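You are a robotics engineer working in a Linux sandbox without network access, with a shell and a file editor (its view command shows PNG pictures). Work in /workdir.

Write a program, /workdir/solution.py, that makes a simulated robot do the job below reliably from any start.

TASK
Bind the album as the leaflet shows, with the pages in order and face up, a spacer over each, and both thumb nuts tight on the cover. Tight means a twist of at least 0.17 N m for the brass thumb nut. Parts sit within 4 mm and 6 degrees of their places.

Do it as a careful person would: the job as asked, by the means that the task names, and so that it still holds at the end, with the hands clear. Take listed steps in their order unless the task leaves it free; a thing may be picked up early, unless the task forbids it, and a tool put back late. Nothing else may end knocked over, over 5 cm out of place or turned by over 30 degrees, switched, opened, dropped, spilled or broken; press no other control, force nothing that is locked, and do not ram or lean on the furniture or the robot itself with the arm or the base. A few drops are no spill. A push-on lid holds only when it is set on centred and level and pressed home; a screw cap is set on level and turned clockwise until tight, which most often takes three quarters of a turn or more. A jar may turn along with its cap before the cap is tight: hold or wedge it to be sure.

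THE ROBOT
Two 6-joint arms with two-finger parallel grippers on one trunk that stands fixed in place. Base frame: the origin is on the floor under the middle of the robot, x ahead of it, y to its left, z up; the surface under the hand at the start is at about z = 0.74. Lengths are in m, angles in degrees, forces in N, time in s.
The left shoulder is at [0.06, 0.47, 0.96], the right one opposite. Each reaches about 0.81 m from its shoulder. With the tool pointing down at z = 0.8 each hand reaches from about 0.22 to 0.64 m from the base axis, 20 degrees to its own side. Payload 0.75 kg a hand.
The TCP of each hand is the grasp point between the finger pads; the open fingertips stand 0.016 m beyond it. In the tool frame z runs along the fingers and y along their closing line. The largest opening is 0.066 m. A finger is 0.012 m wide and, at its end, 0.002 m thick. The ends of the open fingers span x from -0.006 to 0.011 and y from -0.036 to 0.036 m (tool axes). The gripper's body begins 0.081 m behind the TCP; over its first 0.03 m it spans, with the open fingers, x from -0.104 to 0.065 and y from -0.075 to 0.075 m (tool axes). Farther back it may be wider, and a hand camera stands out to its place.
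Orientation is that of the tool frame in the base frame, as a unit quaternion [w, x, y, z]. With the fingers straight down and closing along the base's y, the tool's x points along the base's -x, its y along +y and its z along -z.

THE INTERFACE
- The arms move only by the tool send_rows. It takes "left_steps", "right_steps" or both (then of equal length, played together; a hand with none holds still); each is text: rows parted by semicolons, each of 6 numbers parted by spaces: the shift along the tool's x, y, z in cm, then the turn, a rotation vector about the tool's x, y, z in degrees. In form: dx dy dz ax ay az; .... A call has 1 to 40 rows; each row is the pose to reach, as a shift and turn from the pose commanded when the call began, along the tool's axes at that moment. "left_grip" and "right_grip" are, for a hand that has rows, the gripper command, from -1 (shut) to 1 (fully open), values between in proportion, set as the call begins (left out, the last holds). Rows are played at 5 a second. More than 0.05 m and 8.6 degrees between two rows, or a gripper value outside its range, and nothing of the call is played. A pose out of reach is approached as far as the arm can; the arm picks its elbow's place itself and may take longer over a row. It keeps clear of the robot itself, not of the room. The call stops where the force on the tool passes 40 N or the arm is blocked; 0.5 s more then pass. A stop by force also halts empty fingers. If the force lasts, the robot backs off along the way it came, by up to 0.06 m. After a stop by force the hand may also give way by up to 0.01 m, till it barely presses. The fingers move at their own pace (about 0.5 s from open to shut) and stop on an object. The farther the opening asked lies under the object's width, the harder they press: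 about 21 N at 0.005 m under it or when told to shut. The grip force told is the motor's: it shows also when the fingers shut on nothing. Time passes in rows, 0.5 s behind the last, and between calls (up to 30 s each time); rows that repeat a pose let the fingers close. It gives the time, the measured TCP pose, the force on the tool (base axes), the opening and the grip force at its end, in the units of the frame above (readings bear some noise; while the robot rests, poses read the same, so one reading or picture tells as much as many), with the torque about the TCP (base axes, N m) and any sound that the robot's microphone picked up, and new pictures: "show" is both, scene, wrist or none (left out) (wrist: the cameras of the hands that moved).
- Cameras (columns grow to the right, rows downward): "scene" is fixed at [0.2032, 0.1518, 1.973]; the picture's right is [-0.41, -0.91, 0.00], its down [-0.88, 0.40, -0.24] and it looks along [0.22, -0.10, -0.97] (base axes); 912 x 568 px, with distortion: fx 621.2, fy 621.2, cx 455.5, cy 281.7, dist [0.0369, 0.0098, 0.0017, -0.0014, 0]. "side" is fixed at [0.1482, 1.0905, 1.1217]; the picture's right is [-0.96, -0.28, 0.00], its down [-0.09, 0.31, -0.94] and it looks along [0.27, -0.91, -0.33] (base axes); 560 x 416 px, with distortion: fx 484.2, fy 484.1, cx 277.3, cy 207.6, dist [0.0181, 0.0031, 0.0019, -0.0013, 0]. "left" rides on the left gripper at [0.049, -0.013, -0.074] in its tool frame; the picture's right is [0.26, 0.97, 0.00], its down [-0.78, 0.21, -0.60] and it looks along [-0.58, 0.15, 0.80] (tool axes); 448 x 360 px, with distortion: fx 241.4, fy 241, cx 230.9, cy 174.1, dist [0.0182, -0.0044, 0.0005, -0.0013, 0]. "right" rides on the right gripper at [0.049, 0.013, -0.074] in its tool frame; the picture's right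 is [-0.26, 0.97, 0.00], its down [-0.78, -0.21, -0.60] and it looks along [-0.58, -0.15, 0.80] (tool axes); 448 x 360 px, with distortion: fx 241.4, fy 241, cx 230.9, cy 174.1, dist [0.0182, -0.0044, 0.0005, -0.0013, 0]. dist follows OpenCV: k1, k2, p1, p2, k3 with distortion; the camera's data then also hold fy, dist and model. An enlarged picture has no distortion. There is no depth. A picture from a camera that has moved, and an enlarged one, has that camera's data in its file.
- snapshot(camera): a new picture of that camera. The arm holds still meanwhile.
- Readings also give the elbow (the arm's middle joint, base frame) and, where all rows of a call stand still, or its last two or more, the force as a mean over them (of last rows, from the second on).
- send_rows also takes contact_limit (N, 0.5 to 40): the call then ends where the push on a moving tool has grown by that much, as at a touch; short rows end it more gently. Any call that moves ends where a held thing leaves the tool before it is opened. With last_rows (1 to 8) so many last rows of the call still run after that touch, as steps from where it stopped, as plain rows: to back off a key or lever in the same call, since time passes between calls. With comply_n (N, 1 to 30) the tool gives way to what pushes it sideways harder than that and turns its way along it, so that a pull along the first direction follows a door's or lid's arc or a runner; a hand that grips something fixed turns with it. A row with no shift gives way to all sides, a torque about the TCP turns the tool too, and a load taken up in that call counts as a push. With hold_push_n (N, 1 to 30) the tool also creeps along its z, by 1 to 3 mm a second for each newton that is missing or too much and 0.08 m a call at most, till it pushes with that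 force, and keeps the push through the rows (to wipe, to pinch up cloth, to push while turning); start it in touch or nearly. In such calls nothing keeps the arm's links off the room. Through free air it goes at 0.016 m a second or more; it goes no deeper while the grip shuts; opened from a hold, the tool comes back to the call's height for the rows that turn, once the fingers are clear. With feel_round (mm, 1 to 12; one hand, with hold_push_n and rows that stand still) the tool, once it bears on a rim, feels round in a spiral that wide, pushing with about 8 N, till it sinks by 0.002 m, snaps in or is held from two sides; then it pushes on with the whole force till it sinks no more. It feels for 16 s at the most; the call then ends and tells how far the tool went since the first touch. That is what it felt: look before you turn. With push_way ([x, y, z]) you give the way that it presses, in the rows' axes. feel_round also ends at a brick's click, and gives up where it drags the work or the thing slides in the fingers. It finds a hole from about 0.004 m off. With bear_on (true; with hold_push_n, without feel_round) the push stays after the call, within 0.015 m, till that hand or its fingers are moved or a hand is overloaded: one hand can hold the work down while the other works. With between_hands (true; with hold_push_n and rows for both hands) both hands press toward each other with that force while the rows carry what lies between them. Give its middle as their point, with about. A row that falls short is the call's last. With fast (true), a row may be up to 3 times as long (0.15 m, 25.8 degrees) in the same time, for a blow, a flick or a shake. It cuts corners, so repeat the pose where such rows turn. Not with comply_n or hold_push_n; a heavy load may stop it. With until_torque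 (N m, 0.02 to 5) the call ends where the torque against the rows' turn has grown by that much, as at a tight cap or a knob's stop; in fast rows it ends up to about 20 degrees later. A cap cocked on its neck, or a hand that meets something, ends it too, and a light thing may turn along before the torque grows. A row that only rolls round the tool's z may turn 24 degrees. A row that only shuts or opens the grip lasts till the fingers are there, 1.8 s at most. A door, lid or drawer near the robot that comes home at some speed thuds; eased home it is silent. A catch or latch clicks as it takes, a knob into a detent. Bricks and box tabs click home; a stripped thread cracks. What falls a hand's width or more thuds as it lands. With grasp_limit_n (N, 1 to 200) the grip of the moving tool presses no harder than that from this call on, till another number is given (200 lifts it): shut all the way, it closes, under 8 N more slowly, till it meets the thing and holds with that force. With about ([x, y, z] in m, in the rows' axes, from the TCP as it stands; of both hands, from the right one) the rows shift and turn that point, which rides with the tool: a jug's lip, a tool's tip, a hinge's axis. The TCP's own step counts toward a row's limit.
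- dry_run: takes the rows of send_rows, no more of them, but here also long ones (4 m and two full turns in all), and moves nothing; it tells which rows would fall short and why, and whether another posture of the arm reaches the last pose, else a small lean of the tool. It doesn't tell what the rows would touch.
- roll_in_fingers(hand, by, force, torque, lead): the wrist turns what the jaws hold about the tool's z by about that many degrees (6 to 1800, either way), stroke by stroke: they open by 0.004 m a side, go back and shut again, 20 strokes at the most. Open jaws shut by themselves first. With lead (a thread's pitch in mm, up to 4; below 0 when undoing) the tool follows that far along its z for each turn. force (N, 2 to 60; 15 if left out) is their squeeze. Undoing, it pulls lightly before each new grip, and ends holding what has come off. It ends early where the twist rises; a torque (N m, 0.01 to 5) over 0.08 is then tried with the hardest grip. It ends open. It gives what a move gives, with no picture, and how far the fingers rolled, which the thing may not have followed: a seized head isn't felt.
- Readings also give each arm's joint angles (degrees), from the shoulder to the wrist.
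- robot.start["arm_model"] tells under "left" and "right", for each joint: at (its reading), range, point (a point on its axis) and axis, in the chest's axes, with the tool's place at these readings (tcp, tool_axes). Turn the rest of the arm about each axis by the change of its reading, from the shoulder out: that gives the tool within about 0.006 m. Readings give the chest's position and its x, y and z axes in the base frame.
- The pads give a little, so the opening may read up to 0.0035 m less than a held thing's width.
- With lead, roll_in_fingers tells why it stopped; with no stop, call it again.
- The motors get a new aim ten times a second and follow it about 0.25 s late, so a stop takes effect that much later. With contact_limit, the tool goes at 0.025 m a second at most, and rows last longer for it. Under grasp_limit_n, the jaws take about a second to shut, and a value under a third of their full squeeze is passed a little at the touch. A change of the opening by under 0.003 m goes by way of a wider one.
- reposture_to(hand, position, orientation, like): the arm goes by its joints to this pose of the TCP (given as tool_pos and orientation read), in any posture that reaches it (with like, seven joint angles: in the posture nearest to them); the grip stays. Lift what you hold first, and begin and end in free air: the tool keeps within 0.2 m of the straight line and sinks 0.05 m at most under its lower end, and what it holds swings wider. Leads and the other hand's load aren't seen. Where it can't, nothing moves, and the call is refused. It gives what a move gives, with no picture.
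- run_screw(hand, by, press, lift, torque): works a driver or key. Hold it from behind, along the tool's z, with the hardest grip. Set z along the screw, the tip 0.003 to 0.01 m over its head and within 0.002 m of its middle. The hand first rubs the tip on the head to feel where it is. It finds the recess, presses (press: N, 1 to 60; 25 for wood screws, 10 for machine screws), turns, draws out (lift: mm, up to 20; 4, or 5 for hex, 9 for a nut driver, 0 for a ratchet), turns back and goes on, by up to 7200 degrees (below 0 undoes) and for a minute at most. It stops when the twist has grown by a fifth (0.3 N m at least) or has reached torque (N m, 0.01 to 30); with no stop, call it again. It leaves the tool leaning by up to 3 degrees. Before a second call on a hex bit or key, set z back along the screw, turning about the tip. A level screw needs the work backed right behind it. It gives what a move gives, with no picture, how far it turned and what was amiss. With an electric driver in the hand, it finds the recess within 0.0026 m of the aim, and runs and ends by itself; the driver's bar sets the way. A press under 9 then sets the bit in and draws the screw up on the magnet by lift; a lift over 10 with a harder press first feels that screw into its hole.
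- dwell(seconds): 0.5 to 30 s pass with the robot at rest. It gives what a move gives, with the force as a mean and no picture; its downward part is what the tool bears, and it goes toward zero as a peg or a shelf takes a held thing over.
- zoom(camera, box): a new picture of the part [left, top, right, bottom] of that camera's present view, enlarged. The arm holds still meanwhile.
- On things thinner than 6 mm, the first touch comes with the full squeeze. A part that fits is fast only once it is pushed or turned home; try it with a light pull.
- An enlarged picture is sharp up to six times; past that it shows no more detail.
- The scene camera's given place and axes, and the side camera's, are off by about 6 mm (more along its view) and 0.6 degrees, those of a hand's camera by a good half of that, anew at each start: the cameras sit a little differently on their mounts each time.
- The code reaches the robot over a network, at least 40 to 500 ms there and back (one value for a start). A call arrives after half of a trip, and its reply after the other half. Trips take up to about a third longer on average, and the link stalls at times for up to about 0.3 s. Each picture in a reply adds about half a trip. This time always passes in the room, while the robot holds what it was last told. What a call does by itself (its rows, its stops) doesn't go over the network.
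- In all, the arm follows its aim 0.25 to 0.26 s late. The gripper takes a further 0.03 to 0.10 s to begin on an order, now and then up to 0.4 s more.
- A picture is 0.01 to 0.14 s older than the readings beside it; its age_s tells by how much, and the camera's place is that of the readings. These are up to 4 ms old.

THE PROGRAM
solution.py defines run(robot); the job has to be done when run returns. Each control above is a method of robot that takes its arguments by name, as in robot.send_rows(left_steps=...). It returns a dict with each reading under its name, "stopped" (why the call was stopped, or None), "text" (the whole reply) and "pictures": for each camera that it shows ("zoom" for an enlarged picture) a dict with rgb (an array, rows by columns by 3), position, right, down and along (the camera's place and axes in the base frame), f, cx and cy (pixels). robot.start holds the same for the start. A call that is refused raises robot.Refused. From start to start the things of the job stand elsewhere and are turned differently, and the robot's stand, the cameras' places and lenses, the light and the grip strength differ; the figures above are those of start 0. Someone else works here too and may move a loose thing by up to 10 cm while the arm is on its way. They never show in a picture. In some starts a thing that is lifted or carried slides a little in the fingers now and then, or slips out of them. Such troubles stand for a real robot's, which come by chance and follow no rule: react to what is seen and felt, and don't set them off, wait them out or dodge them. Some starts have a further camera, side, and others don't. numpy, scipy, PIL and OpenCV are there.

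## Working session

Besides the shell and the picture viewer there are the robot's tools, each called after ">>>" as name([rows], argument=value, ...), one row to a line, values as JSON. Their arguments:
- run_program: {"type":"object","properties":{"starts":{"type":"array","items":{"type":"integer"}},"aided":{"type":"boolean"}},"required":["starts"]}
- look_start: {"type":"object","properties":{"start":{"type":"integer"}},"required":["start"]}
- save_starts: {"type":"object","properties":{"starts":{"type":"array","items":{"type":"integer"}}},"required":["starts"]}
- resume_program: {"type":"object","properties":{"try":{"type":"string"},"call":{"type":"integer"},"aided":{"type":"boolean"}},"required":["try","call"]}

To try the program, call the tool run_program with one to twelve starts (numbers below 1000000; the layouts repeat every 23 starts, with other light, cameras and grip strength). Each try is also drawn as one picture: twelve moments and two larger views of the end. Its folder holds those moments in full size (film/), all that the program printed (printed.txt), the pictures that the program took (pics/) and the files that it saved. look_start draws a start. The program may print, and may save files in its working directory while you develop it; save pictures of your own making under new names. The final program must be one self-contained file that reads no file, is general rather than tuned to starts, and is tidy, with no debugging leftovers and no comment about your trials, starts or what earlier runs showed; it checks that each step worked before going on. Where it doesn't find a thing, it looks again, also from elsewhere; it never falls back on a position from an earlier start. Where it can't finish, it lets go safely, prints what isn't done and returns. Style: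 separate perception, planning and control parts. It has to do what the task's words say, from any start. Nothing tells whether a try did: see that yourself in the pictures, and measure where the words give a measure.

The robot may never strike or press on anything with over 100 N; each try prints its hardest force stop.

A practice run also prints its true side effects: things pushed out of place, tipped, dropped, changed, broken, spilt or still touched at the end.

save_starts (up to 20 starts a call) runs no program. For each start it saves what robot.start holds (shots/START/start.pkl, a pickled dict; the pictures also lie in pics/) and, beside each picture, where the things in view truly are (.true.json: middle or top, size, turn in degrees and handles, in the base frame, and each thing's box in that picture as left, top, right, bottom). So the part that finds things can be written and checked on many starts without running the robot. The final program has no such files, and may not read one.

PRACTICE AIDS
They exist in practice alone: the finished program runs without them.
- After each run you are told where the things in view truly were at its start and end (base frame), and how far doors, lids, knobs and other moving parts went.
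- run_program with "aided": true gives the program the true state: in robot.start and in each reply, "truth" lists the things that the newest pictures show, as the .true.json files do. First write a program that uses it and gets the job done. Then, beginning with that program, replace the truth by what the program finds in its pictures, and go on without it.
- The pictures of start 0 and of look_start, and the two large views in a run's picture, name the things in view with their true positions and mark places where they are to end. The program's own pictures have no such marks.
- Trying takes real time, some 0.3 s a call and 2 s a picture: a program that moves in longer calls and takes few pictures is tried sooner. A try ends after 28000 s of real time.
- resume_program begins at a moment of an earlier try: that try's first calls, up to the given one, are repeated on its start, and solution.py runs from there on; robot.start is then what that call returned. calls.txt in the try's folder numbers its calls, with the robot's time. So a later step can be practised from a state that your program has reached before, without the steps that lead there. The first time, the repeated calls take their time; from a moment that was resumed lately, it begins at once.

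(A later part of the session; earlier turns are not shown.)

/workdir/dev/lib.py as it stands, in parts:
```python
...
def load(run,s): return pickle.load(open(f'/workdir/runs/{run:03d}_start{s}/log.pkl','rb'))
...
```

```bash
cd /workdir; cat dev/src/s5_arm.py; cat dev/d2.py dev/lib.py dev/devlog.py; ls runs/048_start133 runs/048_start133/film
```

```text
# =============================================================================
# Control: one arm
# =============================================================================

class Stopped(Trouble):
    """A call ended before its last row."""


class Arm:
    """Moves one hand to true poses, against sag, friction and reading errors."""

    def __init__(self, robot, side):
        self.robot, self.side = robot, side
        self.linkage = LINKAGES[side]
        self.reply = robot.start
        self.command = self.reading
        self.error = np.zeros(6)
        self.errors = []
        self.trim = np.zeros(6)
        self.mount = (shift(*-place_of(TIP)) @ shift(0.049, 0.013 * self.linkage.mirror, -0.0736)
                      @ turn(z=90 + 14.85 * self.linkage.mirror) @ turn(x=-36.65))

    def read(self, name):
        return self.reply[f"{self.side}_{name}"]

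    @property
    def reading(self):
        w, x, y, z = self.read("orientation")
        pose = shift(*self.read("tool_pos"))
        pose[:3, :3] = Rotation.from_quat([x, y, z, w]).as_matrix()
        return pose @ TIP

    @property
    def q(self):
        return self.linkage.joints(self.reading)

    @property
    def pose(self):
        """Where the hand truly is, as far as known."""
        return displaced(self.reading, self.error)

    def joints_at(self, pose):
        """The joint readings at a true pose."""
        return self.linkage.joints(displaced(pose, -self.error))

    def expect_error(self, pose):
        """The reading error to expect at a pose, from the nearest postures seen."""
        if not self.errors:
            return np.zeros(6)
        postures, errors = map(np.array, zip(*self.errors))
        distance = length((postures - self.linkage.joints(pose)) * [1, 1, 1, 1, 1, 0.15])
        weight = np.linspace(1, 2, len(errors)) / (distance + 3) ** 4
        return weight @ errors / (weight.sum() + 1 / 60 ** 4)

    def send(self, commands, grip=None, **options):
        """Plays a list of commanded poses."""
        if "show" in options:
            commands = commands + commands[-1:]
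        if grip is not None:
            options[f"{self.side}_grip"] = float(np.clip(2 * grip / WIDEST - 1, -1, 1))
        for first in range(0, len(commands), 40):
            batch = commands[first:first + 40]
            steps = [TIP @ inverse(self.command) @ pose @ inverse(TIP) for pose in batch]
            rows = [np.r_[100 * place_of(step), turn_of(step)] for step in steps]
            text = "; ".join(" ".join(f"{value:.4f}" for value in row) for row in rows)
            self.reply = self.robot.send_rows(**{f"{self.side}_steps": text}, **options)
            self.command = batch[-1]
            why = self.reply["stopped"] or "out of reach" in self.reply["text"] and "sent out of reach"
            if why:
                say("stopped", self.side, why, [l[-100:] for l in self.reply["text"].split("\n") if "out of reach" in l])  # DEV
                self.command = self.aim_for(self.pose, self.q)
                raise Stopped(f"the {self.side} arm was {why}")

    def aim_for(self, pose, start):
        """The command that brings the joints from start to rest at a true pose."""
        q = self.joints_at(pose)
        least, most = self.linkage.play(q)
        way = np.clip((q - start) / 0.25, -1, 1)
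        return self.linkage.hand(q - (least + most) / 2 + way * (most - least) / 2)

    @staticmethod
    def line(start, end, step):
        change = offset(start, end)
        rows = int(max(length(change[:3]) / step, length(change[3:]) / 8.3)) + 1
        return [displaced(start, change * (row + 1) / rows) for row in range(rows)]

    def move(self, *poses, step=0.03, far=False, **options):
        """Goes through true poses on straight lines; if far, the reading error changes on the way."""
        commands, q = [self.command], self.q
        for pose in poses:
            if far:
                self.error = self.expect_error(pose)
            commands += self.line(commands[-1], self.aim_for(pose, q), step)
            q = self.joints_at(pose)
        self.send(commands[1:], **options)
        if length(place_of(self.pose) - place_of(poses[-1])) > 0.03:
            raise Trouble(f"the {self.side} arm fell short")

    def aim_from_above(self, pose):
        """Joint angles at a true pose, the aims that bring them there while sinking, and a run-up to these."""
        q, below = self.joints_at(pose), self.joints_at(raised(pose, -0.01))
        least, most = self.linkage.play(q)
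        way = np.where((below - q) * [0, 1, 1, 0, 1, 0] < 0, -1, 1)
        aim = q - np.where(way > 0, least, most) + self.trim
        return q, aim, aim - way * (most - least + 0.5)

    def settle(self, pose, learning=0.4, **options):
        """Sinks to a true pose, each joint always coming from the same side, and learns from the miss."""
        q, aim, run_up = self.aim_from_above(pose)
        command, run_up = self.linkage.hand(aim), raised(self.linkage.hand(run_up), 3 * MM)
        self.send(self.line(self.command, run_up, 0.02) + [run_up] + self.line(run_up, command, 0.005) + [command],
                  **options)
        self.trim = np.clip(self.trim + learning * np.clip(q - self.q, -1, 1), -2, 2)

    def line_up(self, pose, points, tolerance):
        """Settles until some points, given at the pose, lie well over their places."""
        for attempt in range(12):
            self.settle(pose)
            miss = carry(self.pose @ inverse(pose), points) - points
            say("  settle", np.round(miss * 1e3, 2).tolist())  # DEV
            if length(miss * [1, 1, 0.3]).max() < tolerance * (1 + attempt / 12):
                break

    def sink(self, start, end, step=0.004):
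        """Goes on from one true pose to a lower one, with the joints loaded as they are."""
        aim = self.linkage.joints(self.command) + self.aim_from_above(end)[1] - self.aim_from_above(start)[1]
        commands = self.line(self.command, self.linkage.hand(aim), step)
        self.send(commands + commands[-1:])

    def bear_down(self, force):
        """Presses on what the hand holds or touches; a force of 0 eases off."""
        aim = self.linkage.joints(self.aim_for(self.pose, self.q)) + self.linkage.lead_for(self.q, force)
        commands = self.line(self.command, self.linkage.hand(aim), 0.015)
        self.send(commands + commands[-1:])

    def roll(self, end, step, **options):
        """Turns the last joint alone to an angle; tells whether a rising torque ended that."""
        angle = end - self.q[5]
        angles = np.linspace(0, angle, int(abs(angle) / step) + 2)[1:]
        try:
            self.send([rolled(self.command, part) for part in angles], **options)
        except Stopped as stop:
            if "torque" not in str(stop):
                raise
            return True
        return False

    def reposture(self, pose):
        """Goes to a pose by the joints; this also tells the commanded pose anew."""
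        tool = pose @ inverse(TIP)
        x, y, z, w = Rotation.from_matrix(tool[:3, :3]).as_quat()
        self.reply = self.robot.reposture_to(hand=self.side, position=place_of(tool).tolist(),
                                             orientation=[float(v) for v in (w, x, y, z)])
        self.command = pose
        self.error = self.expect_error(pose)

    def set_grip(self, opening, rows=3):
        self.send([self.command] * rows, grip=opening)

    def view(self, box=None):
        """The hand camera's newest view, or a part of it enlarged, with the fingers masked."""
        reply = self.robot.zoom(camera=self.side, box=box) if box else self.reply
        view = View(reply["pictures"]["zoom" if box else self.side], self.pose @ self.mount)
        for side in (1, -1):
            view.hide(carry(self.pose, finger_corners(self.read("opening"), side)))
        return view

    def take_bearings(self):
        """Corrects the hand's turn and height by the mat's grid in the newest picture; gives the view."""
        view = self.view()
        camera = pose_from_grid(view)
        if camera is not None and length(offset(view.pose, camera)[3:]) < 12:
            self.error = offset(self.reading, camera @ inverse(self.mount)) * [0, 0, 1, 1, 1, 1]
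            self.errors.append((self.q, self.error))
            view.pose, view.levelled = self.pose @ self.mount, True
        return view
"""d2.py run start call... : pictures noted at these calls, with overlays"""
from lib import *
import sys
run,s=int(sys.argv[1]),int(sys.argv[2]);want=list(map(int,sys.argv[3:]))
L=load(run,s);n=int(os.environ.get('N0',0));out=[]
for tag,d in L:
    if tag=='call': n+=1;continue
    if n in want and 'view' in d:
        v=V(d['view']);sc=520/v.size[0];im=None
        if tag=='sight': im=overlay(v,KIND[d['kind']].outline,d['part'],sc)
        elif tag=='look': im=overlay(v,KIND[d['kind']].outline,d['pose'],sc)
        elif tag=='cover': im=overlay(v,COVER.outline,d['pose'],sc)
        elif tag=='nut': im=overlay(v,NUT.outline,d['pose'],sc)
        if im is None: im=cv2.resize(bgr(v.rgb),None,fx=sc,fy=sc)
        im=cv2.copyMakeBorder(im,0,60,0,0,0)[:420,:520];im=cv2.copyMakeBorder(im,0,420-len(im),0,520-im.shape[1],0)
        cv2.putText(im,f'{n} {tag}',(5,20),0,.7,(0,255,255),2);out.append(im)
out=out[:9];out+=[0*out[0]]*(-len(out)%3)
cv2.imwrite('/tmp/a.png',np.vstack([np.hstack(out[i:i+3]) for i in range(0,len(out),3)]))
import glob,re,os
_src=''.join(open(f).read() for f in sorted(glob.glob('/workdir/dev/src/s*.py')))
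open('/tmp/_lib.py','w').write(_src)
exec(compile(_src,'/tmp/_lib.py','exec'))
import pickle,time
from plot import grid,panel
def load(run,s): return pickle.load(open(f'/workdir/runs/{run:03d}_start{s}/log.pkl','rb'))
def bgr(a): return np.clip(a[...,::-1],0,255).astype(np.uint8).copy()
def overlay(view,outline,pose,scale=2,im=None,col=(0,0,255)):
    if im is None: im=cv2.resize(bgr(view.rgb),None,fx=scale,fy=scale,interpolation=cv2.INTER_CUBIC)
    for u in trace(view,outline,pose)[1]:
        cv2.circle(im,tuple(int(round(((v+.5)*scale-.5)*16)) for v in u),14,col,-1,cv2.LINE_AA,4)
    return im
def V(d):
    v=View(d,d['pose']);v.hidden=np.unpackbits(d['hidden'])[:v.hidden.size].reshape(v.hidden.shape);return v
KIND={k.name:k for k in KIT}
def say(*a):pass
def note(*a,**k):pass
def mmdeg(o): return np.round(np.asarray(o) * [1e3, 1e3, 1e3, 1, 1, 1][:len(o)], 1)
np.set_printoptions(suppress=True, linewidth=200)
def wrapped(angle, period=360.0): return (angle + period / 2) % period - period / 2


import pickle, traceback, time
LOG = []
TEXT = []
def note(tag, **kw):
    for k, v in list(kw.items()):
        if isinstance(v, View):
            kw[k] = dict(rgb=v.rgb.astype(np.uint8), f=v.focal[0], fy=v.focal[1], cx=v.centre[0], cy=v.centre[1], dist=v.dist, pose=v.pose.copy(), hidden=np.packbits(v.hidden))
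    LOG.append((tag, kw))
def say(*a):
    TEXT.append('[%d] ' % CALLS[0] + ' '.join(str(x) for x in a))
def mmdeg(o):
    return np.round(np.asarray(o) * [1e3, 1e3, 1e3, 1, 1, 1][:len(o)], 1)
CALLS = [0]
class Counted:
    def __init__(self, robot): self._r = robot; self.start = robot.start; self.Refused = robot.Refused
    def __getattr__(self, name):
        f = getattr(self._r, name)
        def call(**kw):
            r = f(**kw); CALLS[0] += 1
            LOG.append(('call', dict(name=name, kw=kw, reply={k: v for k, v in r.items() if k not in ('pictures',)})))
            return r
        return call
def save_log():
    pickle.dump(LOG, open('log.pkl', 'wb'))
    open('say.txt', 'w').write('\n'.join(TEXT) + '\n')
np.set_printoptions(suppress=True, linewidth=200)
import io, sys as _sys
def _freeze(o):
    if isinstance(o, Kind): return ('Kind', o.name)
    if isinstance(o, Counted): return ('robot',)
    if isinstance(o, type) and globals().get(o.__name__) is o: return ('class', o.__name__)
def checkpoint(tag, state):
    f = io.BytesIO(); p = pickle.Pickler(f); p.persistent_id = _freeze; p.dump(state)
    STATES[CALLS[0]] = f.getvalue(); say('CHECKPOINT', tag)
STATES = {}
def restore(folder, call, robot):
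    def thaw(i):
        return robot if i[0] == 'robot' else globals()[i[1]] if i[0] == 'class' else {k.name: k for k in KIT}[i[1]]
    u = pickle.Unpickler(io.BytesIO(pickle.load(open(f'/workdir/runs/{folder}/states.pkl', 'rb'))[call])); u.persistent_load = thaw
    CALLS[0] = call
    return u.load()
_save = save_log
def save_log():
    _save(); pickle.dump(STATES, open('states.pkl', 'wb'))
def wrapped(angle, period=360.0): return (angle + period / 2) % period - period / 2
runs/048_start133:
calls.txt
film
film.png
log.pkl
pics
printed.txt
say.txt
solution.py
states.pkl

runs/048_start133/film:
00_0s.png
01_34s.png
02_76s.png
03_142s.png
04_204s.png
05_293s.png
06_402s.png
07_524s.png
08_688s.png
09_827s.png
10_836s.png
11_843s.png
```

```bash
cd /workdir/dev; python d2.py 48 133 344 345 346 355; python - <<'E'
from lib import *
L=load(48,133);n=0
for tag,d in L:
    if tag=='call':
        n+=1
        if 344<=n<=356:
            r=d['reply']
            print(n,d['name'],{k:(v if not isinstance(v,str) else v[-60:]) for k,v in d['kw'].items()},np.round(r.get('right_tool_pos',[0]),4),r.get('right_opening'),r.get('right_force'))
            for t in r.get('truth',[]):
                if 'spacer' in t['name'] and t['centre'][0]>0.6: print('    ',t['name'],t['centre'],t['yaw'],t['tilt'])
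E
```

```text
344 snapshot {'camera': 'scene'} [0] None None
     album spacer [0.727, -0.244, 0.744] -179.0 0
345 send_rows {'right_steps': '12.6912; 40.8842 61.7715 14.6326 -42.7873 -23.0698 -112.6912', 'show': 'wrist', 'right_grip': 1.0} [ 0.6846 -0.3108  0.8201] 0.0659 [1.3, 0.3, 2.0]
     album spacer [0.727, -0.244, 0.744] -179.0 0
346 send_rows {'right_steps': '2.4676 0.9435; -0.7269 -0.7473 4.6985 -3.7065 -2.4676 0.9435', 'show': 'wrist'} [ 0.711  -0.295   0.7818] 0.0659 [-11.9, -0.6, 2.8]
     album spacer [0.727, -0.244, 0.744] -179.0 0
347 send_rows {'right_steps': '-0.2281 0.4930 1.5136 -0.5337 0.2162 -0.2327', 'right_grip': 1.0} [ 0.7191 -0.2923  0.7722] 0.0659 [-12.9, -1.7, 2.6]
     album spacer [0.727, -0.244, 0.744] -179.0 0
348 send_rows {'right_steps': '0.0257 -0.0005; 0.0058 -0.0579 1.5715 0.0005 -0.0385 -0.0008'} [ 0.7286 -0.2855  0.7606] 0.0659 [-12.1, -2.0, 4.2]
     album spacer [0.727, -0.244, 0.744] -179.0 0
349 send_rows {'right_steps': ' 0.0000 0.0000; -0.0000 -0.0000 0.0000 -0.0000 0.0000 0.0000', 'right_grip': -1.0} [ 0.7291 -0.2846  0.7608] 0.0 [-5.5, -2.4, 1.8]
     album spacer [0.79, -0.243, 0.744] 116.0 0
350 reposture_to {'hand': 'left', 'position': [0.12045148526193401, 0.7825605001578317, 0.986], 'orientation': [4.6906693763513654e-17, -0.6427876096865393, 0.766044443118978, 3.935938943670992e-17]} [ 0.7291 -0.2845  0.7608] 0.0 [-6.4, -1.3, 1.7]
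     album spacer [0.79, -0.243, 0.744] 116.0 0
351 send_rows {'right_steps': ' 0.0000 0.0000; -0.0000 -0.0000 0.0000 -0.0000 0.0000 0.0000', 'right_grip': 0.33333333333333326} [ 0.7291 -0.2845  0.7606] 0.0445 [-6.2, -1.5, 1.4]
     album spacer [0.79, -0.243, 0.744] 116.0 0
352 send_rows {'right_steps': ' 103.2924; 43.6067 -3.3749 -67.8132 46.3270 20.1422 106.6077', 'right_grip': 1.0} [ 0.1526 -0.7952  0.9779] 0.0659 [2.3, -5.8, 0.9]
     album spacer [0.79, -0.243, 0.744] 116.0 0
353 send_rows {'right_steps': '1 1.5367 5.9169; 1.6431 -2.6759 -0.5558 1.3121 1.5367 5.9169', 'right_grip': 1.0} [ 0.1225 -0.7839  0.9842] 0.0659 [0.9, -3.1, -0.8]
     album spacer [0.79, -0.243, 0.744] 116.0 0
354 reposture_to {'hand': 'right', 'position': [0.12045148526193401, -0.7825605001578317, 0.986], 'orientation': [4.6906693763513654e-17, 0.6427876096865393, 0.766044443118978, -3.935938943670992e-17]} [ 0.1217 -0.782   0.9797] 0.0659 [1.7, -5.2, 1.4]
     album spacer [0.79, -0.243, 0.744] 116.0 0
355 snapshot {'camera': 'scene'} [0] None None
     album spacer [0.79, -0.243, 0.744] 116.0 0
356 reposture_to {'hand': 'left', 'position': [0.12045148526193401, 0.7825605001578317, 0.986], 'orientation': [4.6906693763513654e-17, -0.6427876096865393, 0.766044443118978, 3.935938943670992e-17]} [ 0.1217 -0.7818  0.9796] 0.0659 [2.2, -4.8, 0.3]
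     album spacer [0.79, -0.243, 0.744] 116.0 0
```

View /tmp/a.png

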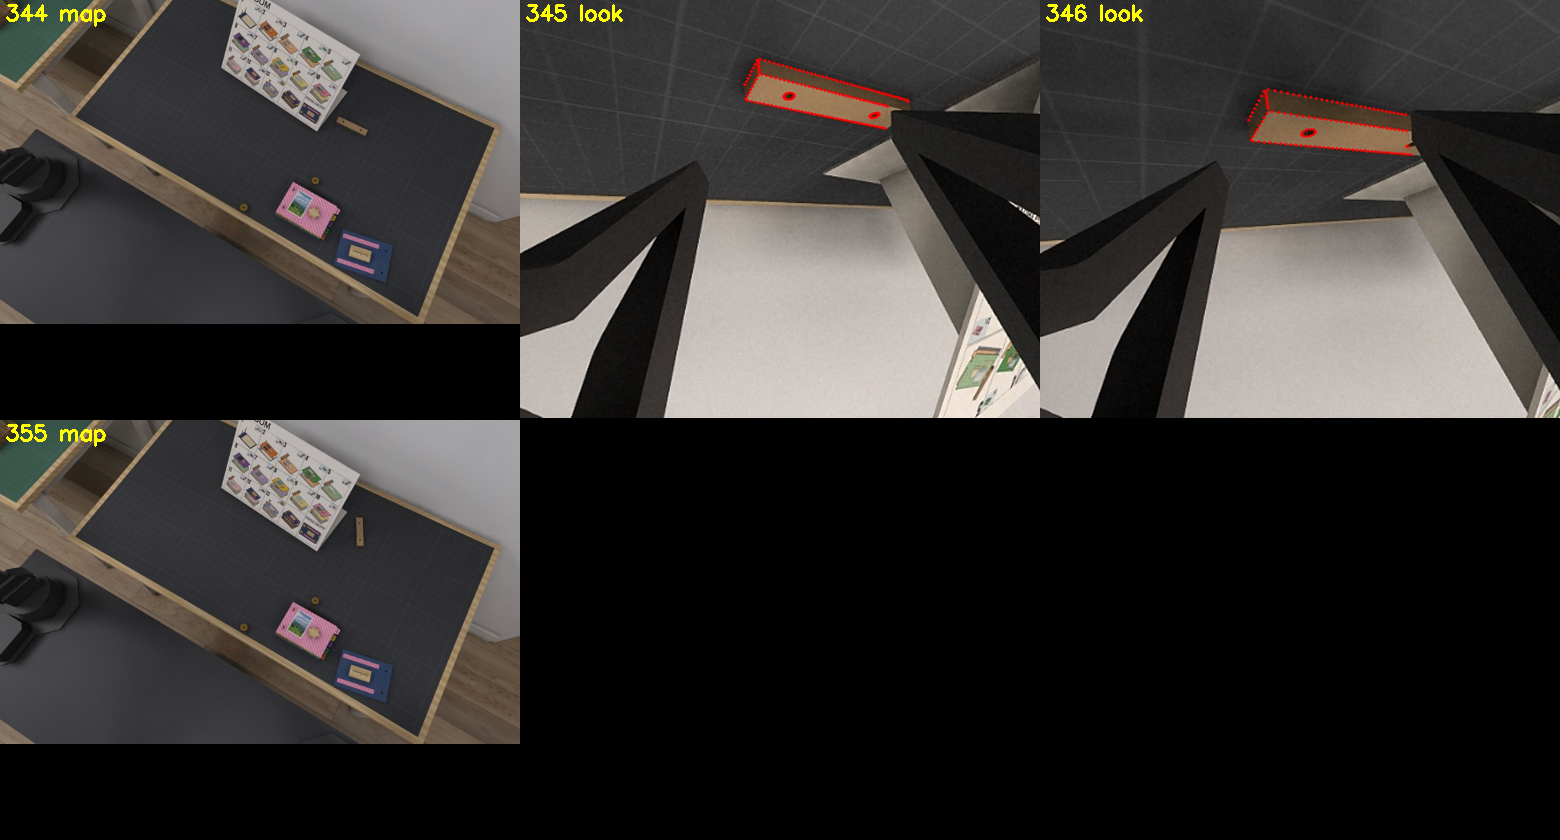

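```bash
cd /workdir/dev; cat x13.py x8.py build.sh; cat src/s0_base.py | sed -n 1,217p
```

```text
def run(robot):
    robot = Counted(robot); t0 = time.time()
    try:
        bench, steps = restore('044_start58', 572, robot); steps[0][1]()
        F = steps[0][1].func.__self__; arm = F.arm
        def state(tag):
            T = arm.reply['truth']; p = arm.pose[:2, 3]
            cov = [t for t in T if 'cover' in t['name']]; N = [t for t in T if 'nut' in t['name'] and length(np.array(t['centre'][:2]) - p) < .025]
            say(tag, 'q6 %.1f' % arm.q[5], 'Mz', arm.read('moment')[2], 'Fz', arm.read('force')[2], 'z %.1f' % ((arm.pose[2, 3] - TABLE) / MM), 'op', arm.read('opening'), 'nut-cover', N and cov and wrapped(N[0]['yaw'] - cov[0]['yaw']), 'cover', cov and cov[0]['yaw'])
        for y in POSTS[:1]:
            nut = F.find_nut(y); nut = F.post(y) @ shift(z=F.SEATED + 1.5 * MM)
            F.STROKE = 0
            for way, n, step in ((-1, 14, 5), (1, 22, 4), (-1, 8, 5)):
                nut = F.take_hold(nut); z = arm.pose[2, 3]
                arm.bear_down(7.0)
                for i in range(n):
                    arm.send([rolled(arm.command, way * step)], show='wrist'); state('EXP %d' % way)
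                hand = arm.pose; arm.move(hand, hand, raised(hand, z - hand[2, 3]), grip=F.OPEN)
    except Exception:
        say(traceback.format_exc()); print(traceback.format_exc()[-600:])
    say('real', time.time() - t0)
    save_log()


def run(robot):
    robot = Counted(robot); t0 = time.time()
    try:
        bench = Bench(robot)
        undone = work(bench, steps_of(bench))
        print("Not done: " + ", ".join(undone) if undone else "The album is bound.")
    except Exception:
        say(traceback.format_exc()); print(traceback.format_exc()[-600:])
    say('real', time.time() - t0)
    save_log()
#!/bin/bash
cd /workdir && LC_ALL=C && cat $(ls dev/src/s*.py) dev/devlog.py dev/$1 > solution.py && python -c "import solution" && (python -m pyflakes solution.py 2>/dev/null | grep -v redefinition | head)
"""Binds a post album with two arms.

The right arm threads every part on the posts while the left arm's camera
watches from the side. Both arms carry parts to where the right arm can work.
Poses are 4x4 matrices. A hand's pose is that of the point between its
fingertips, with the tool's axes. Lengths are in m, angles in degrees.
"""
import collections
import contextlib
import functools
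import itertools

import cv2
import numpy as np
from scipy.fft import irfft2, rfft2
from scipy.ndimage import map_coordinates
from scipy.spatial.transform import Rotation

MM = 0.001
TABLE = 0.74
UP = np.array([0.0, 0.0, 1.0])


class Trouble(Exception):
    """A step did not work."""


# =============================================================================
# Geometry
# =============================================================================

def shift(x=0.0, y=0.0, z=0.0):
    pose = np.eye(4)
    pose[:3, 3] = x, y, z
    return pose


def turn(x=0.0, y=0.0, z=0.0):
    """The pose of a rotation vector."""
    pose = np.eye(4)
    pose[:3, :3] = cv2.Rodrigues(np.radians([x, y, z]))[0]
    return pose


def flat(x, y, yaw, z=TABLE):
    return shift(x, y, z) @ turn(z=yaw)


def inverse(pose):
    return np.linalg.inv(pose)


def place_of(pose):
    return pose[:3, 3].copy()


def yaw_of(pose):
    return np.degrees(np.arctan2(pose[1, 0] - pose[0, 1], pose[0, 0] + pose[1, 1]))


def lean_of(pose):
    return np.degrees(np.arccos(min(1.0, abs(pose[2, 2]))))


def turn_of(pose):
    return Rotation.from_matrix(pose[:3, :3]).as_rotvec(degrees=True)


def carry(pose, points):
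    return np.asarray(points, float) @ pose[:3, :3].T + pose[:3, 3]


def offset(start, end):
    """Shift and rotation vector, in outer axes, that take one pose to another."""
    return np.r_[place_of(end) - place_of(start), turn_of(end @ inverse(start))]


def displaced(pose, by):
    """The pose after an offset."""
    result = turn(*by[3:]) @ pose
    result[:3, 3] = pose[:3, 3] + by[:3]
    return result


def nudged(pose, by):
    """The pose after a shift and a rotation vector in its own axes."""
    return pose @ shift(*by[:3]) @ turn(*by[3:])


def raised(pose, height):
    return shift(z=height) @ pose


def length(vectors):
    return np.linalg.norm(vectors, axis=-1)


def unit(vectors):
    return vectors / np.maximum(length(vectors), 1e-12)[..., None]


def sides_of(points):
    """Outward normals and offsets of the sides of the convex hull round points in a plane."""
    hull = cv2.convexHull(points.astype(np.float32))[:, 0].astype(float)
    sides = unit(np.roll(hull, -1, 0) - hull)
    normals = np.c_[sides[:, 1], -sides[:, 0]]
    return normals, (hull * normals).sum(1)


def distance_to(polygon, points):
    """About how far points lie outside a convex polygon; below 0 inside."""
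    normals, offsets = sides_of(polygon)
    return (points[..., :2] @ normals.T - offsets).max(-1)


DOWN = turn(y=180)


# =============================================================================
# The arms' build
# =============================================================================

TIP = shift(0.0026, 0.0, 0.016)


def rolled(hand, angle):
    """A hand's pose after a turn of its last joint."""
    return hand @ inverse(TIP) @ turn(z=angle) @ TIP


class Linkage:
    """Kinematics, sag and friction of one arm."""

    UPPER, CRANK, FORE, HAND = 0.3, 0.06, 0.3, 0.2
    LOWEST = np.array([-110.0, -60.0, 26.0, -75.0, 12.0, -173.0])
    HIGHEST = np.array([110.0, 73.0, 150.0, 75.0, 123.0, 173.0])

    def __init__(self, side):
        self.mirror = -1 if side == "left" else 1
        self.shoulder = np.array([0.06, -0.47 * self.mirror, 0.96])

    def frames(self, q):
        """The frame at each joint, and the hand's."""
        m = self.mirror
        links = (shift(*self.shoulder) @ turn(z=m * q[0]), turn(y=q[1]),
                 shift(self.CRANK, 0, self.UPPER) @ turn(y=q[2]),
                 shift(z=self.FORE) @ turn(z=m * q[3]), turn(y=q[4]), turn(z=m * q[5]),
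                 shift(z=self.HAND) @ TIP)
        return list(itertools.accumulate(links, np.matmul))

    def hand(self, q):
        return self.frames(q)[-1]

    def joints(self, hand):
        """Joint angles for one hand pose or many; too far, the elbow comes out straight."""
        wrist = hand[..., :3, :] @ np.r_[-place_of(TIP) - self.HAND * UP, 1] - self.shoulder
        x, y, z = np.moveaxis(wrist, -1, 0)
        upper, crank = np.hypot(self.CRANK, self.UPPER), np.arctan2(self.CRANK, self.UPPER)
        bend = np.arccos(np.clip((length(wrist) ** 2 - upper ** 2 - self.FORE ** 2) / (2 * upper * self.FORE), -1, 1))
        slope = np.arctan2(np.hypot(x, y), z) + np.arctan2(upper * np.sin(bend), self.FORE + upper * np.cos(bend))
        swing = np.arctan2(y, x)
        across = np.stack([-np.sin(swing), np.cos(swing), 0 * x], -1)
        along = np.stack([np.cos(swing) * np.sin(slope), np.sin(swing) * np.sin(slope), np.cos(slope)], -1)
        rest = np.stack([np.cross(across, along), across, along], -2) @ hand[..., :3, :3]
        m = self.mirror
        return np.degrees(np.stack([m * swing, slope - bend - crank, bend + crank,
                                    m * np.arctan2(rest[..., 1, 2], rest[..., 0, 2]),
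                                    np.arccos(np.clip(rest[..., 2, 2], -1, 1)),
                                    m * np.arctan2(rest[..., 2, 1], -rest[..., 2, 0])], -1))

    def slack(self, q):
        """Degrees to the nearest limit of a joint; below 0 the posture is out of reach."""
        return np.minimum(q - self.LOWEST, self.HIGHEST - q).min(-1)

    def swing(self, start, end, step=0.033):
        """Hand poses, ends included, that swing about the shoulder and keep the wrist within its range."""
        centre = self.shoulder * [1, 1, 0]
        ends = []
        for pose in (start, end):
            x, y, z = place_of(pose) - centre
            ends.append(np.r_[self.joints(pose), np.hypot(x, y), np.arctan2(y, x), z])
        rows = int(length(place_of(end) - place_of(start)) / step) + 1
        while True:
            poses = [start]
            for between in np.linspace(*ends, rows + 1)[1:-1]:
                pose = self.hand(between[:6])
                radius, bearing, z = between[6:]
                pose[:3, 3] = centre + [radius * np.cos(bearing), radius * np.sin(bearing), z]
                poses.append(pose)
            poses.append(end)
            changes = np.array([offset(a, b) for a, b in zip(poses, poses[1:])])
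            excess = max(length(changes[:, :3]).max() / step, length(changes[:, 3:]).max() / 7.3)
            if excess <= 1:
                return poses
            rows = int(rows * excess) + 1

    def axes(self, frames):
        m = self.mirror
        return np.array([m * frames[0][:3, 2], frames[1][:3, 1], frames[2][:3, 1],
                         m * frames[3][:3, 2], frames[4][:3, 1], m * frames[5][:3, 2]])

    def play(self, q):
        """Least and most that each joint comes to rest beyond its aim."""
        frames = self.frames(q)
        shoulder, _, elbow, wrist, _, _, hand = (place_of(frame) for frame in frames)
        fore = (wrist - elbow) + 0.5 * (hand - wrist)
        weights = [0 * UP, elbow - shoulder + 0.6 * fore, fore] + 2 * [hand - wrist] + [0 * UP]
        load = (self.axes(frames) * np.cross(weights, -UP)).sum(1)
        sag = load * [0, 3.3, 1.6, 3.3, 3.0, 0]
        friction = [0.27, 0.2, 0.3, 0.15, 0.12, 0.29] + abs(load) * [0, 1.45, 0.6, 0.5, 0.5, 0]
        return sag - friction, sag + friction

    def lead_for(self, q, force):
        """How far the joints' aims must lead for an upright hand to press straight down with a force in N."""
        frames = self.frames(q)
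        levers = [place_of(frames[-1]) - place_of(frame) for frame in frames[:6]]
        return (self.axes(frames) * np.cross(levers, -force * UP)).sum(1) * [0, 0.29, 0.27, 0, 0, 0]
```

```bash
cd /workdir; grep -h "rough" runs/04[3-8]_start*/say.txt | awk '{print $4,$5,$6,$7,$8,$9,$10}' | sort | uniq -c | sort -k4,4n | head -70; grep -A6 -h "rough" runs/0[34]*_start*/say.txt | grep -E "closed|TROUBLE" | awk '{print $2, $3, $4}' | sort | awk '{print $1, int($2*1000)}' | uniq -c
```

```text
      1 left tilt -40 rough [0.627 0.066] ->
      1 left tilt -40 rough [0.627 0.067] ->
      1 left tilt -40 rough [0.636 0.062] ->
      1 right tilt -40 rough [ 0.63 -0.088]
      1 right tilt -40 rough [ 0.727 -0.241]
      1 right tilt -40 rough [ 0.728 -0.244]
      1 left tilt -26 rough [0.224 0.009] ->
      1 left tilt -26 rough [0.23 0.01] ->
      1 right tilt -26 rough [ 0.481 -0.04
      1 right tilt -26 rough [ 0.557 -0.105]
      2 right tilt -26 rough [ 0.552 -0.094]
      1 left tilt -18 rough [0.224 0.009] ->
      1 left tilt -18 rough [0.579 0.091] ->
      1 left tilt -18 rough [0.585 0.091] ->
      1 right tilt -18 rough [ 0.629 -0.166]
      1 right tilt -18 rough [ 0.645 -0.172]
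      2 right tilt -18 rough [ 0.587 -0.162]
      1 right tilt 0 rough [ 0.457 -0.451]
      1 right tilt 0 rough [ 0.459 -0.45
      1 right tilt 0 rough [ 0.519 -0.13
      1 right tilt 0 rough [ 0.52 -0.129]
      1 right tilt 0 rough [ 0.521 -0.097]
      1 right tilt 0 rough [ 0.525 -0.415]
      1 right tilt 0 rough [ 0.549 -0.418]
      1 right tilt 10 rough [0.244 0.013] ->
      1 right tilt 18 rough [ 0.238 -0.001]
      1 right tilt 18 rough [ 0.425 -0.181]
      1 right tilt 18 rough [ 0.539 -0.048]
      1 right tilt 18 rough [ 0.546 -0.047]
      1 right tilt 18 rough [ 0.55 -0.074]
      1 right tilt 18 rough [ 0.557 -0.077]
      1 right tilt 18 rough [ 0.579 -0.109]
      1 right tilt 18 rough [ 0.583 -0.115]
      1 right tilt 26 rough [ 0.426 -0.181]
      1 right tilt 26 rough [ 0.427 -0.178]
      1 right tilt 26 rough [ 0.565 -0.037]
      1 right tilt 26 rough [ 0.607 -0.134]
      1 right tilt 26 rough [ 0.633 -0.143]
      1 right tilt 26 rough [ 0.685 -0.205]
      1 right tilt 26 rough [ 0.743 -0.385]
      2 right tilt 26 rough [ 0.606 -0.131]
      1 right tilt 33 rough [ 0.62 -0.061]
      1 right tilt 33 rough [ 0.633 -0.062]
      1 right tilt 33 rough [ 0.634 -0.142]
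      1 right tilt 33 rough [ 0.636 -0.081]
      1 right tilt 33 rough [ 0.647 -0.095]
      1 right tilt 33 rough [ 0.683 -0.123]
      1 right tilt 33 rough [ 0.709 -0.222]
      2 right tilt 33 rough [ 0.708 -0.219]
      9 TROUBLE 0
      4 closed 0
      5 closed 20
     67 closed 21
      1 closed 22
```

```bash
cd /workdir; grep -B6 "closed 0.0 " runs/0[34]*_start*/say.txt | grep -E "move|closed 0.0 |grasp off" | cut -c1-190
cat > dev/x14.py <<'E'


def run(robot):
    still = "0 0 0 0 0 0"
    def state(tag, r):
        print(tag, r['right_opening'], r['right_finger_force'], r['right_tool_pos'], [(t['centre'], t['yaw'], t['tilt']) for t in r.get('truth', []) if 'spacer' in t['name'] and t['centre'][0] > .6])
    for g in np.arange(0.8, -1.01, -0.15):
        r = robot.send_rows(right_steps=still, right_grip=float(g), show='wrist'); state('g %.2f' % g, r)
E
dev/build.sh x14.py
```

```text
runs/032_start15/say.txt-[16] move spacer right tilt 33 49 [ 0.635 -0.14 ] -> [ 0.357 -0.15 ] -45
runs/032_start15/say.txt-[17] look right spacer grid True quality 1.56 moved [-7.1 -0.9  0.2  0.  -0.  -0.2] err [ 2.1 -4.8  0.1  4.2]
runs/032_start15/say.txt-[18] look right spacer grid True quality 1.56 moved [-0.2 -0.6  0.3  0.  -0.   0.1] err [ 1.3 -5.  -0.1  4.4]
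runs/032_start15/say.txt-[20] grasp off [-0.6  2.4  2.   0.2 -0.2  0.3]
runs/032_start15/say.txt:[21] closed 0.0 23.2 off [ 3.9  2.1  8.5  0.2 -0.8  0.2]
runs/032_start17/say.txt-[7] move spacer right tilt -40 49 [ 0.628 -0.091] -> [ 0.47  -0.476] -45
runs/032_start17/say.txt-[9] look right spacer grid True quality 1.78 moved [-1.4 11.4  0.1  0.1 -0.  -0.1] err [-3.3  5.   2.7 -4.9]
runs/032_start17/say.txt-[10] look right spacer grid True quality 1.74 moved [-0.2  0.6 -0.1 -0.   0.   0.1] err [-3.8  5.2  2.6 -4.8]
runs/032_start17/say.txt-[12] grasp off [-0.7  0.3  0.7 -0.1 -0.1  0.1]
runs/032_start17/say.txt:[13] closed 0.0 25.2 off [ 4.5  1.7  8.6  0.4 -0.9  0.3]
runs/035_start1/say.txt-[511] move nut right tilt 0  [ 0.228 -0.155] -> None
runs/035_start1/say.txt-[514] look right nut grid True quality 1.46 moved [  7.6 -10.7  -0.    0.    0.    0.2] err [ 3.8  3.   1.1 -0.8]
runs/035_start1/say.txt-[515] look right nut grid True quality 1.56 moved [-0.6 -0.1  0.1  0.  -0.  -0.2] err [ 3.6  3.   1.  -1. ]
runs/035_start1/say.txt-[517] grasp off [-0.3  1.9 31.8 -0.1  0.5 -0. ]
runs/035_start1/say.txt:[518] closed 0.0 26.1 off [-0.4  1.8 31.2 -0.1  0.4 -0. ]
runs/035_start1/say.txt-[522] move nut right tilt 0  [ 0.235 -0.166] -> None
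runs/035_start1/say.txt-[523] look right nut grid True quality 1.54 moved [ 0.9 -0.3 -0.1 -0.  -0.  -0. ] err [ 2.6  3.1  0.7 -0.7]
runs/035_start1/say.txt-[524] look right nut grid True quality 1.58 moved [-0.6  0.   0.   0.  -0.   0.1] err [ 2.7  3.1  0.9 -0.8]
runs/035_start1/say.txt-[526] grasp off [ 1.3 -0.9 33.5 -0.1 -0.1 -0.3]
runs/035_start1/say.txt:[527] closed 0.0 26.1 off [ 0.9 -0.6 32.6 -0.  -0.2 -0.3]
runs/035_start1/say.txt-[531] move nut right tilt 0  [ 0.235 -0.166] -> None
runs/035_start1/say.txt-[532] look right nut grid True quality 1.52 moved [ 0.7  0.1 -0.   0.   0.  -0. ] err [ 2.8  3.1  0.8 -0.8]
runs/035_start1/say.txt-[533] look right nut grid True quality 1.57 moved [-0.6 -0.3 -0.  -0.  -0.   0.2] err [ 2.2  3.   0.7 -0.8]
runs/035_start1/say.txt-[535] grasp off [ 0.9 -0.8 28.2 -0.4 -0.1 -0.2]
runs/035_start1/say.txt:[536] closed 0.0 22.5 off [ 0.8 -0.9 27.7 -0.4 -0.1 -0.2]
runs/035_start1/say.txt-[628] move nut right tilt 0  [ 0.235 -0.166] -> None
runs/035_start1/say.txt-[629] look right nut grid True quality 1.51 moved [ 0.5 -0.1 -0.  -0.   0.  -0.1] err [ 2.5  3.1  0.8 -0.7]
runs/035_start1/say.txt-[630] look right nut grid True quality 1.63 moved [-0.2 -0.4  0.   0.  -0.  -0.3] err [ 2.9  2.7  0.5 -1. ]
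runs/035_start1/say.txt-[632] grasp off [ 0.1 -0.8 21.4 -0.2 -0.2  0. ]
runs/035_start1/say.txt:[633] closed 0.0 25.9 off [-0.9 -2.9 19.9 -0.8 -0.1  0. ]
runs/035_start1/say.txt-[637] move nut right tilt 0  [ 0.236 -0.167] -> None
runs/035_start1/say.txt-[638] look right nut grid True quality 1.41 moved [-0.5 -0.8  0.  -0.   0.  -0.3] err [ 4.2  1.7  0.3 -0.9]
runs/035_start1/say.txt-[639] look right nut grid True quality 1.34 moved [-2.7  3.7  0.   0.   0.   0.1] err [ 5.8  4.6  2.3 -0.5]
runs/035_start1/say.txt-[641] grasp off [ 3.7 -4.3 30.2  2.5  1.7  0. ]
runs/035_start1/say.txt:[642] closed 0.0 25.2 off [ 2.4 -6.8 28.3  1.8  2.1  0.1]
runs/035_start3/say.txt-[413] move nut right tilt 0  [0.239 0.057] -> None
runs/035_start3/say.txt-[416] look right nut grid True quality 1.58 moved [-4.7  1.3 -0.1 -0.  -0.  -0.1] err [-2.  -0.1  0.3 -1.9]
runs/035_start3/say.txt-[417] look right nut grid True quality 1.56 moved [ 0.1  0.3 -0.1 -0.  -0.  -0.1] err [-2.7 -0.2  0.  -2. ]
runs/035_start3/say.txt-[419] grasp off [ 1.9  0.4 22.9 -0.1 -0.3  0.3]
runs/035_start3/say.txt:[420] closed 0.0 20.8 off [ 1.2 -1.7 19.6 -0.8 -0.1  0.3]
runs/041_start15/say.txt-[257] move spacer right tilt 33 rough [ 0.635 -0.14 ] -> (array([ 0.372, -0.13 ]), -75)
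runs/041_start15/say.txt-[259] look right spacer grid True quality 1.57 moved [-7.3 -0.9  0.2  0.  -0.  -0.2] err [ 1.9 -4.7  0.   4.3]
runs/041_start15/say.txt-[260] look right spacer grid True quality 1.56 moved [ 0.2 -0.6  0.1  0.  -0.   0.1] err [ 1.2 -4.8 -0.1  4.4]
runs/041_start15/say.txt-[262] grasp off [-1.   2.2  2.2  0.2  0.   0.4]
runs/041_start15/say.txt:[263] closed 0.0 25.6 off [ 3.4  4.8  8.2  0.5 -1.   0.9]
runs/041_start17/say.txt-[294] move spacer right tilt -40 rough [ 0.628 -0.091] -> (array([ 0.32 , -0.156]), 0)
runs/041_start17/say.txt-[296] look right spacer grid True quality 1.78 moved [-1.6 12.3  0.1  0.1 -0.  -0. ] err [-3.3  5.   2.7 -4.9]
runs/041_start17/say.txt-[297] look right spacer grid True quality 1.74 moved [-0.4 -0.3 -0.  -0.   0.  -0. ] err [-3.9  5.2  2.6 -4.7]
runs/041_start17/say.txt-[299] grasp off [-0.7  1.2  0.8  0.   0.   0.2]
runs/041_start17/say.txt:[300] closed 0.0 26.4 off [ 3.4  3.   8.3  0.3 -0.9  0.2]
runs/043_start47/say.txt-[112] move green page right tilt 0  [ 0.366 -0.55 ] -> None
runs/043_start47/say.txt-[113] look right green page grid True quality 1.77 moved [-2.   3.2  0.1  0.   0.1  0.1] err [-0.4  1.2 -2.  -0.8]
runs/043_start47/say.txt-[114] look right green page grid True quality 1.59 moved [-4.7 -1.2  0.  -0.1  0.  -0.3] err [-2.1  2.1 -1.5 -2.3]
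runs/043_start47/say.txt-[116] grasp off [ 0.1 -0.2 -0.2  0.   0.  -0.1]
runs/043_start47/say.txt:[117] closed 0.0 19.7 off [-0.6 -0.1 -1.1  0.1  0.1 -0. ]
runs/044_start61/say.txt-[347] move spacer left tilt -40 rough [0.627 0.066] -> (array([ 0.402, -0.13 ]), -150)
runs/044_start61/say.txt-[349] look left spacer grid True quality 1.63 moved [-2.2  0.5  0.4 -0.1 -0.1 -0.1] err [ 2.5 -0.2 -1.7 -0.3]
runs/044_start61/say.txt-[350] look left spacer grid True quality 1.55 moved [-0.3  0.4 -0.   0.1  0.  -0. ] err [ 2.3 -0.3 -1.5 -0.4]
runs/044_start61/say.txt-[352] grasp off [ 3.   2.   2.2 -0.1 -0.5  0.3]
runs/044_start61/say.txt:[353] closed 0.0 23.8 off [ 4.3 -2.5  9.4 -0.6 -0.8  0.1]
runs/048_start127/say.txt-[51] move orange page right tilt 0  [ 0.369 -0.077] -> None
runs/048_start127/say.txt-[54] look right orange page grid True quality 1.75 moved [ 3.2 12.5  0.4 -0.1  0.1  1. ] err [-3.3 -3.  -2.6  3.5]
runs/048_start127/say.txt-[55] look right orange page grid True quality 1.70 moved [ 2.9  1.6  0.   0.1 -0.1 -0.1] err [-3.1 -2.7 -2.6  3.8]
runs/048_start127/say.txt-[57] grasp off [-0.3  0.6  0.7 -0.   0.1  0. ]
runs/048_start127/say.txt:[58] closed 0.0 17.1 off [-0.3  0.3 -0.5  0.   0.1 -0.1]
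runs/048_start133/say.txt-[344] move spacer right tilt -40 rough [ 0.728 -0.244] -> (array([ 0.522, -0.39 ]), 0)
runs/048_start133/say.txt-[345] look right spacer grid True quality 1.77 moved [ 2.8 -2.7  0.   0.  -0.  -0. ] err [-0.7 -5.2 -4.3  4.1]
runs/048_start133/say.txt-[346] look right spacer grid True quality 1.78 moved [ 0.7  0.4  0.   0.  -0.   0. ] err [-2.3 -5.3 -4.4  3.8]
runs/048_start133/say.txt-[348] grasp off [ 1.9 -2.7  1.7  0.3 -0.1 -0.4]
runs/048_start133/say.txt:[349] closed 0.0 25.4 off [ 2.4 -1.9  1.8  0.1 -0.1 -0.2]
```

>>> resume_program(try="048_start133", call=348, aided=true)

```text
start 133: the program ran to its end; ended at 825 s after 13 calls; force stops 0; side effects: album spacer is still touched; picture: runs/049_start133/film.png
truly, at the start (base frame, m): album back middle [0.459, -0.017, 0.777], turned -91.0 degrees; orange album page middle [0.376, 0.169, 0.745], turned -96.0 degrees; album spacer middle [0.534, -0.151, 0.744], turned -91.0 degrees; green album page middle [0.348, -0.235, 0.745], turned -95.0 degrees; album spacer middle [0.6, -0.493, 0.744], turned -100.0 degrees; purple album page middle [0.672, 0.403, 0.745], turned -22.0 degrees; album spacer middle [0.727, -0.244, 0.744], turned -179.0 degrees; yellow album page middle [0.351, 0.369, 0.745], turned 76.0 degrees; album spacer middle [0.547, -0.39, 0.744], turned -80.0 degrees; pink album page middle [0.526, 0.215, 0.745], turned -102.0 degrees; album spacer middle [0.583, -0.292, 0.744], turned 60.0 degrees; album cover middle [0.358, -0.457, 0.747], turned 102.0 degrees; brass thumb nut middle [0.299, -0.071, 0.746], turned 11.0 degrees; brass thumb nut middle [0.49, -0.225, 0.746], turned -144.0 degrees
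truly, at the end (base frame, m): album back middle [0.385, -0.243, 0.777], turned -90.0 degrees; orange album page middle [0.386, -0.25, 0.75], turned -90.0 degrees; album spacer middle [0.385, -0.182, 0.784], turned 90.0 degrees; green album page middle [0.385, -0.25, 0.761], turned -90.0 degrees; album spacer middle [0.385, -0.182, 0.762], turned 90.0 degrees; purple album page middle [0.385, -0.25, 0.772], turned -90.0 degrees; album spacer middle [0.772, -0.24, 0.748], turned 128.0 degrees; yellow album page middle [0.384, -0.25, 0.783], turned -90.0 degrees; album spacer middle [0.384, -0.181, 0.751], turned 90.0 degrees; pink album page middle [0.384, -0.25, 0.793], turned -90.0 degrees; album spacer middle [0.384, -0.182, 0.773], turned -90.0 degrees; album cover middle [0.358, -0.457, 0.747], turned 102.0 degrees; brass thumb nut middle [0.299, -0.071, 0.746], turned 11.0 degrees; brass thumb nut middle [0.49, -0.225, 0.746], turned -144.0 degrees; album leaflet middle [0.771, 0.048, 0.873], turned -97.0 degrees
g 0.80 0.0589 0.0 [0.7289, -0.2848, 0.7605] [([0.727, -0.244, 0.744], -179.0, 0)]
g 0.65 0.054 0.0 [0.729, -0.2848, 0.7604] [([0.727, -0.244, 0.744], -179.0, 0)]
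g 0.50 0.05 0.0 [0.7292, -0.2844, 0.7605] [([0.728, -0.244, 0.744], -178.0, 0)]
g 0.35 0.0449 0.2 [0.7293, -0.2841, 0.7602] [([0.736, -0.241, 0.744], 173.0, 0)]
g 0.20 0.04 0.1 [0.7292, -0.2841, 0.7601] [([0.735, -0.239, 0.744], 172.0, 0)]
g 0.05 0.035 0.2 [0.7293, -0.2842, 0.76] [([0.738, -0.237, 0.744], 168.0, 0)]
g -0.10 0.03 0.0 [0.7295, -0.2836, 0.7601] [([0.759, -0.234, 0.744], 145.0, 0)]
g -0.25 0.0251 0.1 [0.7292, -0.2835, 0.7599] [([0.759, -0.234, 0.744], 145.0, 0)]
g -0.40 0.0216 8.4 [0.7293, -0.2836, 0.7596] [([0.772, -0.241, 0.748], 129.0, 3)]
g -0.55 0.0209 30.4 [0.7293, -0.283, 0.7598] [([0.772, -0.24, 0.748], 129.0, 4)]
g -0.70 0.0209 31.1 [0.7295, -0.2829, 0.7598] [([0.772, -0.24, 0.748], 128.0, 4)]
g -0.85 0.0209 31.2 [0.7295, -0.2828, 0.7598] [([0.772, -0.24, 0.748], 128.0, 4)]
g -1.00 0.0209 31.5 [0.7294, -0.2828, 0.7598] [([0.772, -0.24, 0.748], 128.0, 4)]
```

```bash
cd /workdir; cat > dev/x14.py <<'E'


def run(robot):
    still = "0 0 0 0 0 0"
    def state(tag, r):
        print(tag, r['right_opening'], r['right_finger_force'], r['right_tool_pos'], [(t['centre'], t['yaw'], t['tilt']) for t in r.get('truth', []) if 'spacer' in t['name'] and t['centre'][0] > .6])
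    r = robot.send_rows(right_steps=still, right_grip=-1.0, grasp_limit_n=4, show='wrist'); state('gentle', r)
    for i in range(2):
        r = robot.send_rows(right_steps=still, right_grip=-1.0, show='wrist'); state('gentle', r)
    r = robot.send_rows(right_steps=still, right_grip=-1.0, grasp_limit_n=200, show='wrist'); state('hard', r)
    print(r['text'][:1500])
E
dev/build.sh x14.py
```

```text
(no output)
```

>>> resume_program(try="048_start133", call=348, aided=true)

```text
start 133: the program ran to its end; ended at 818 s after 4 calls; force stops 0; side effects: album spacer is still touched; picture: runs/050_start133/film.png
truly, at the start (base frame, m): album back middle [0.459, -0.017, 0.777], turned -91.0 degrees; orange album page middle [0.376, 0.169, 0.745], turned -96.0 degrees; album spacer middle [0.534, -0.151, 0.744], turned -91.0 degrees; green album page middle [0.348, -0.235, 0.745], turned -95.0 degrees; album spacer middle [0.6, -0.493, 0.744], turned -100.0 degrees; purple album page middle [0.672, 0.403, 0.745], turned -22.0 degrees; album spacer middle [0.727, -0.244, 0.744], turned -179.0 degrees; yellow album page middle [0.351, 0.369, 0.745], turned 76.0 degrees; album spacer middle [0.547, -0.39, 0.744], turned -80.0 degrees; pink album page middle [0.526, 0.215, 0.745], turned -102.0 degrees; album spacer middle [0.583, -0.292, 0.744], turned 60.0 degrees; album cover middle [0.358, -0.457, 0.747], turned 102.0 degrees; brass thumb nut middle [0.299, -0.071, 0.746], turned 11.0 degrees; brass thumb nut middle [0.49, -0.225, 0.746], turned -144.0 degrees
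truly, at the end (base frame, m): album back middle [0.385, -0.243, 0.777], turned -90.0 degrees; orange album page middle [0.386, -0.25, 0.75], turned -90.0 degrees; album spacer middle [0.385, -0.182, 0.784], turned 90.0 degrees; green album page middle [0.385, -0.25, 0.761], turned -90.0 degrees; album spacer middle [0.385, -0.182, 0.762], turned 90.0 degrees; purple album page middle [0.385, -0.25, 0.772], turned -90.0 degrees; album spacer middle [0.768, -0.24, 0.745], turned 132.0 degrees; yellow album page middle [0.384, -0.25, 0.783], turned -90.0 degrees; album spacer middle [0.384, -0.181, 0.751], turned 90.0 degrees; pink album page middle [0.384, -0.25, 0.793], turned -90.0 degrees; album spacer middle [0.384, -0.182, 0.773], turned -90.0 degrees; album cover middle [0.358, -0.457, 0.747], turned 102.0 degrees; brass thumb nut middle [0.299, -0.071, 0.746], turned 11.0 degrees; brass thumb nut middle [0.49, -0.225, 0.746], turned -144.0 degrees; album leaflet middle [0.771, 0.048, 0.873], turned -97.0 degrees
gentle 0.0218 2.5 [0.7288, -0.2837, 0.76] [([0.768, -0.24, 0.745], 132.0, 0)]
gentle 0.0218 2.4 [0.7289, -0.2837, 0.7599] [([0.768, -0.24, 0.745], 132.0, 0)]
gentle 0.0218 2.1 [0.7288, -0.2836, 0.7598] [([0.768, -0.24, 0.745], 132.0, 0)]
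hard 0.0209 31.1 [0.7289, -0.2836, 0.7598] [([0.768, -0.24, 0.745], 132.0, 0)]
t: 818.3
left_tool_pos: [0.1201, 0.7829, 0.984]
left_orientation: [0.003, -0.641, 0.768, 0.002]
left_force: [1.4, 2.3, 0.5]
left_mean force: [0.34, 1.94, 0.3]
left_moment: [-0.01, -0.03, -0.05]
left_opening: 0.0659
left_finger_force: 0.1
left_joint angles: [-79.2, -5.9, 0.0, 111.5, 0.1, 74.0, 0.5]
left_elbow: [0.0649, 0.4979, 1.2649]
right_tool_pos: [0.7289, -0.2836, 0.7598]
right_orientation: [0.308, -0.279, 0.895, 0.162]
right_force: [-3.5, -0.2, 1.5]
right_mean force: [-2.35, -0.63, 1.73]
right_moment: [0.05, 0.06, 0.06]
right_opening: 0.0209
right_finger_force: 31.1
right_joint angles: [9.3, 69.2, 0.0, 40.2, 35.2, 41.4, -46.1]
right_elbow: [0.3581, -0.4211, 1.0111]
right joints allow a turn about the tool's z of: [220.0, -130.0]
chest position: [-0.0002, -0.0003, 0.96]
chest axes: [[1.0, 0.0, 0.0], [0.0, 1.0, 0.0], [0.0, 0.0, 1.0]]
```

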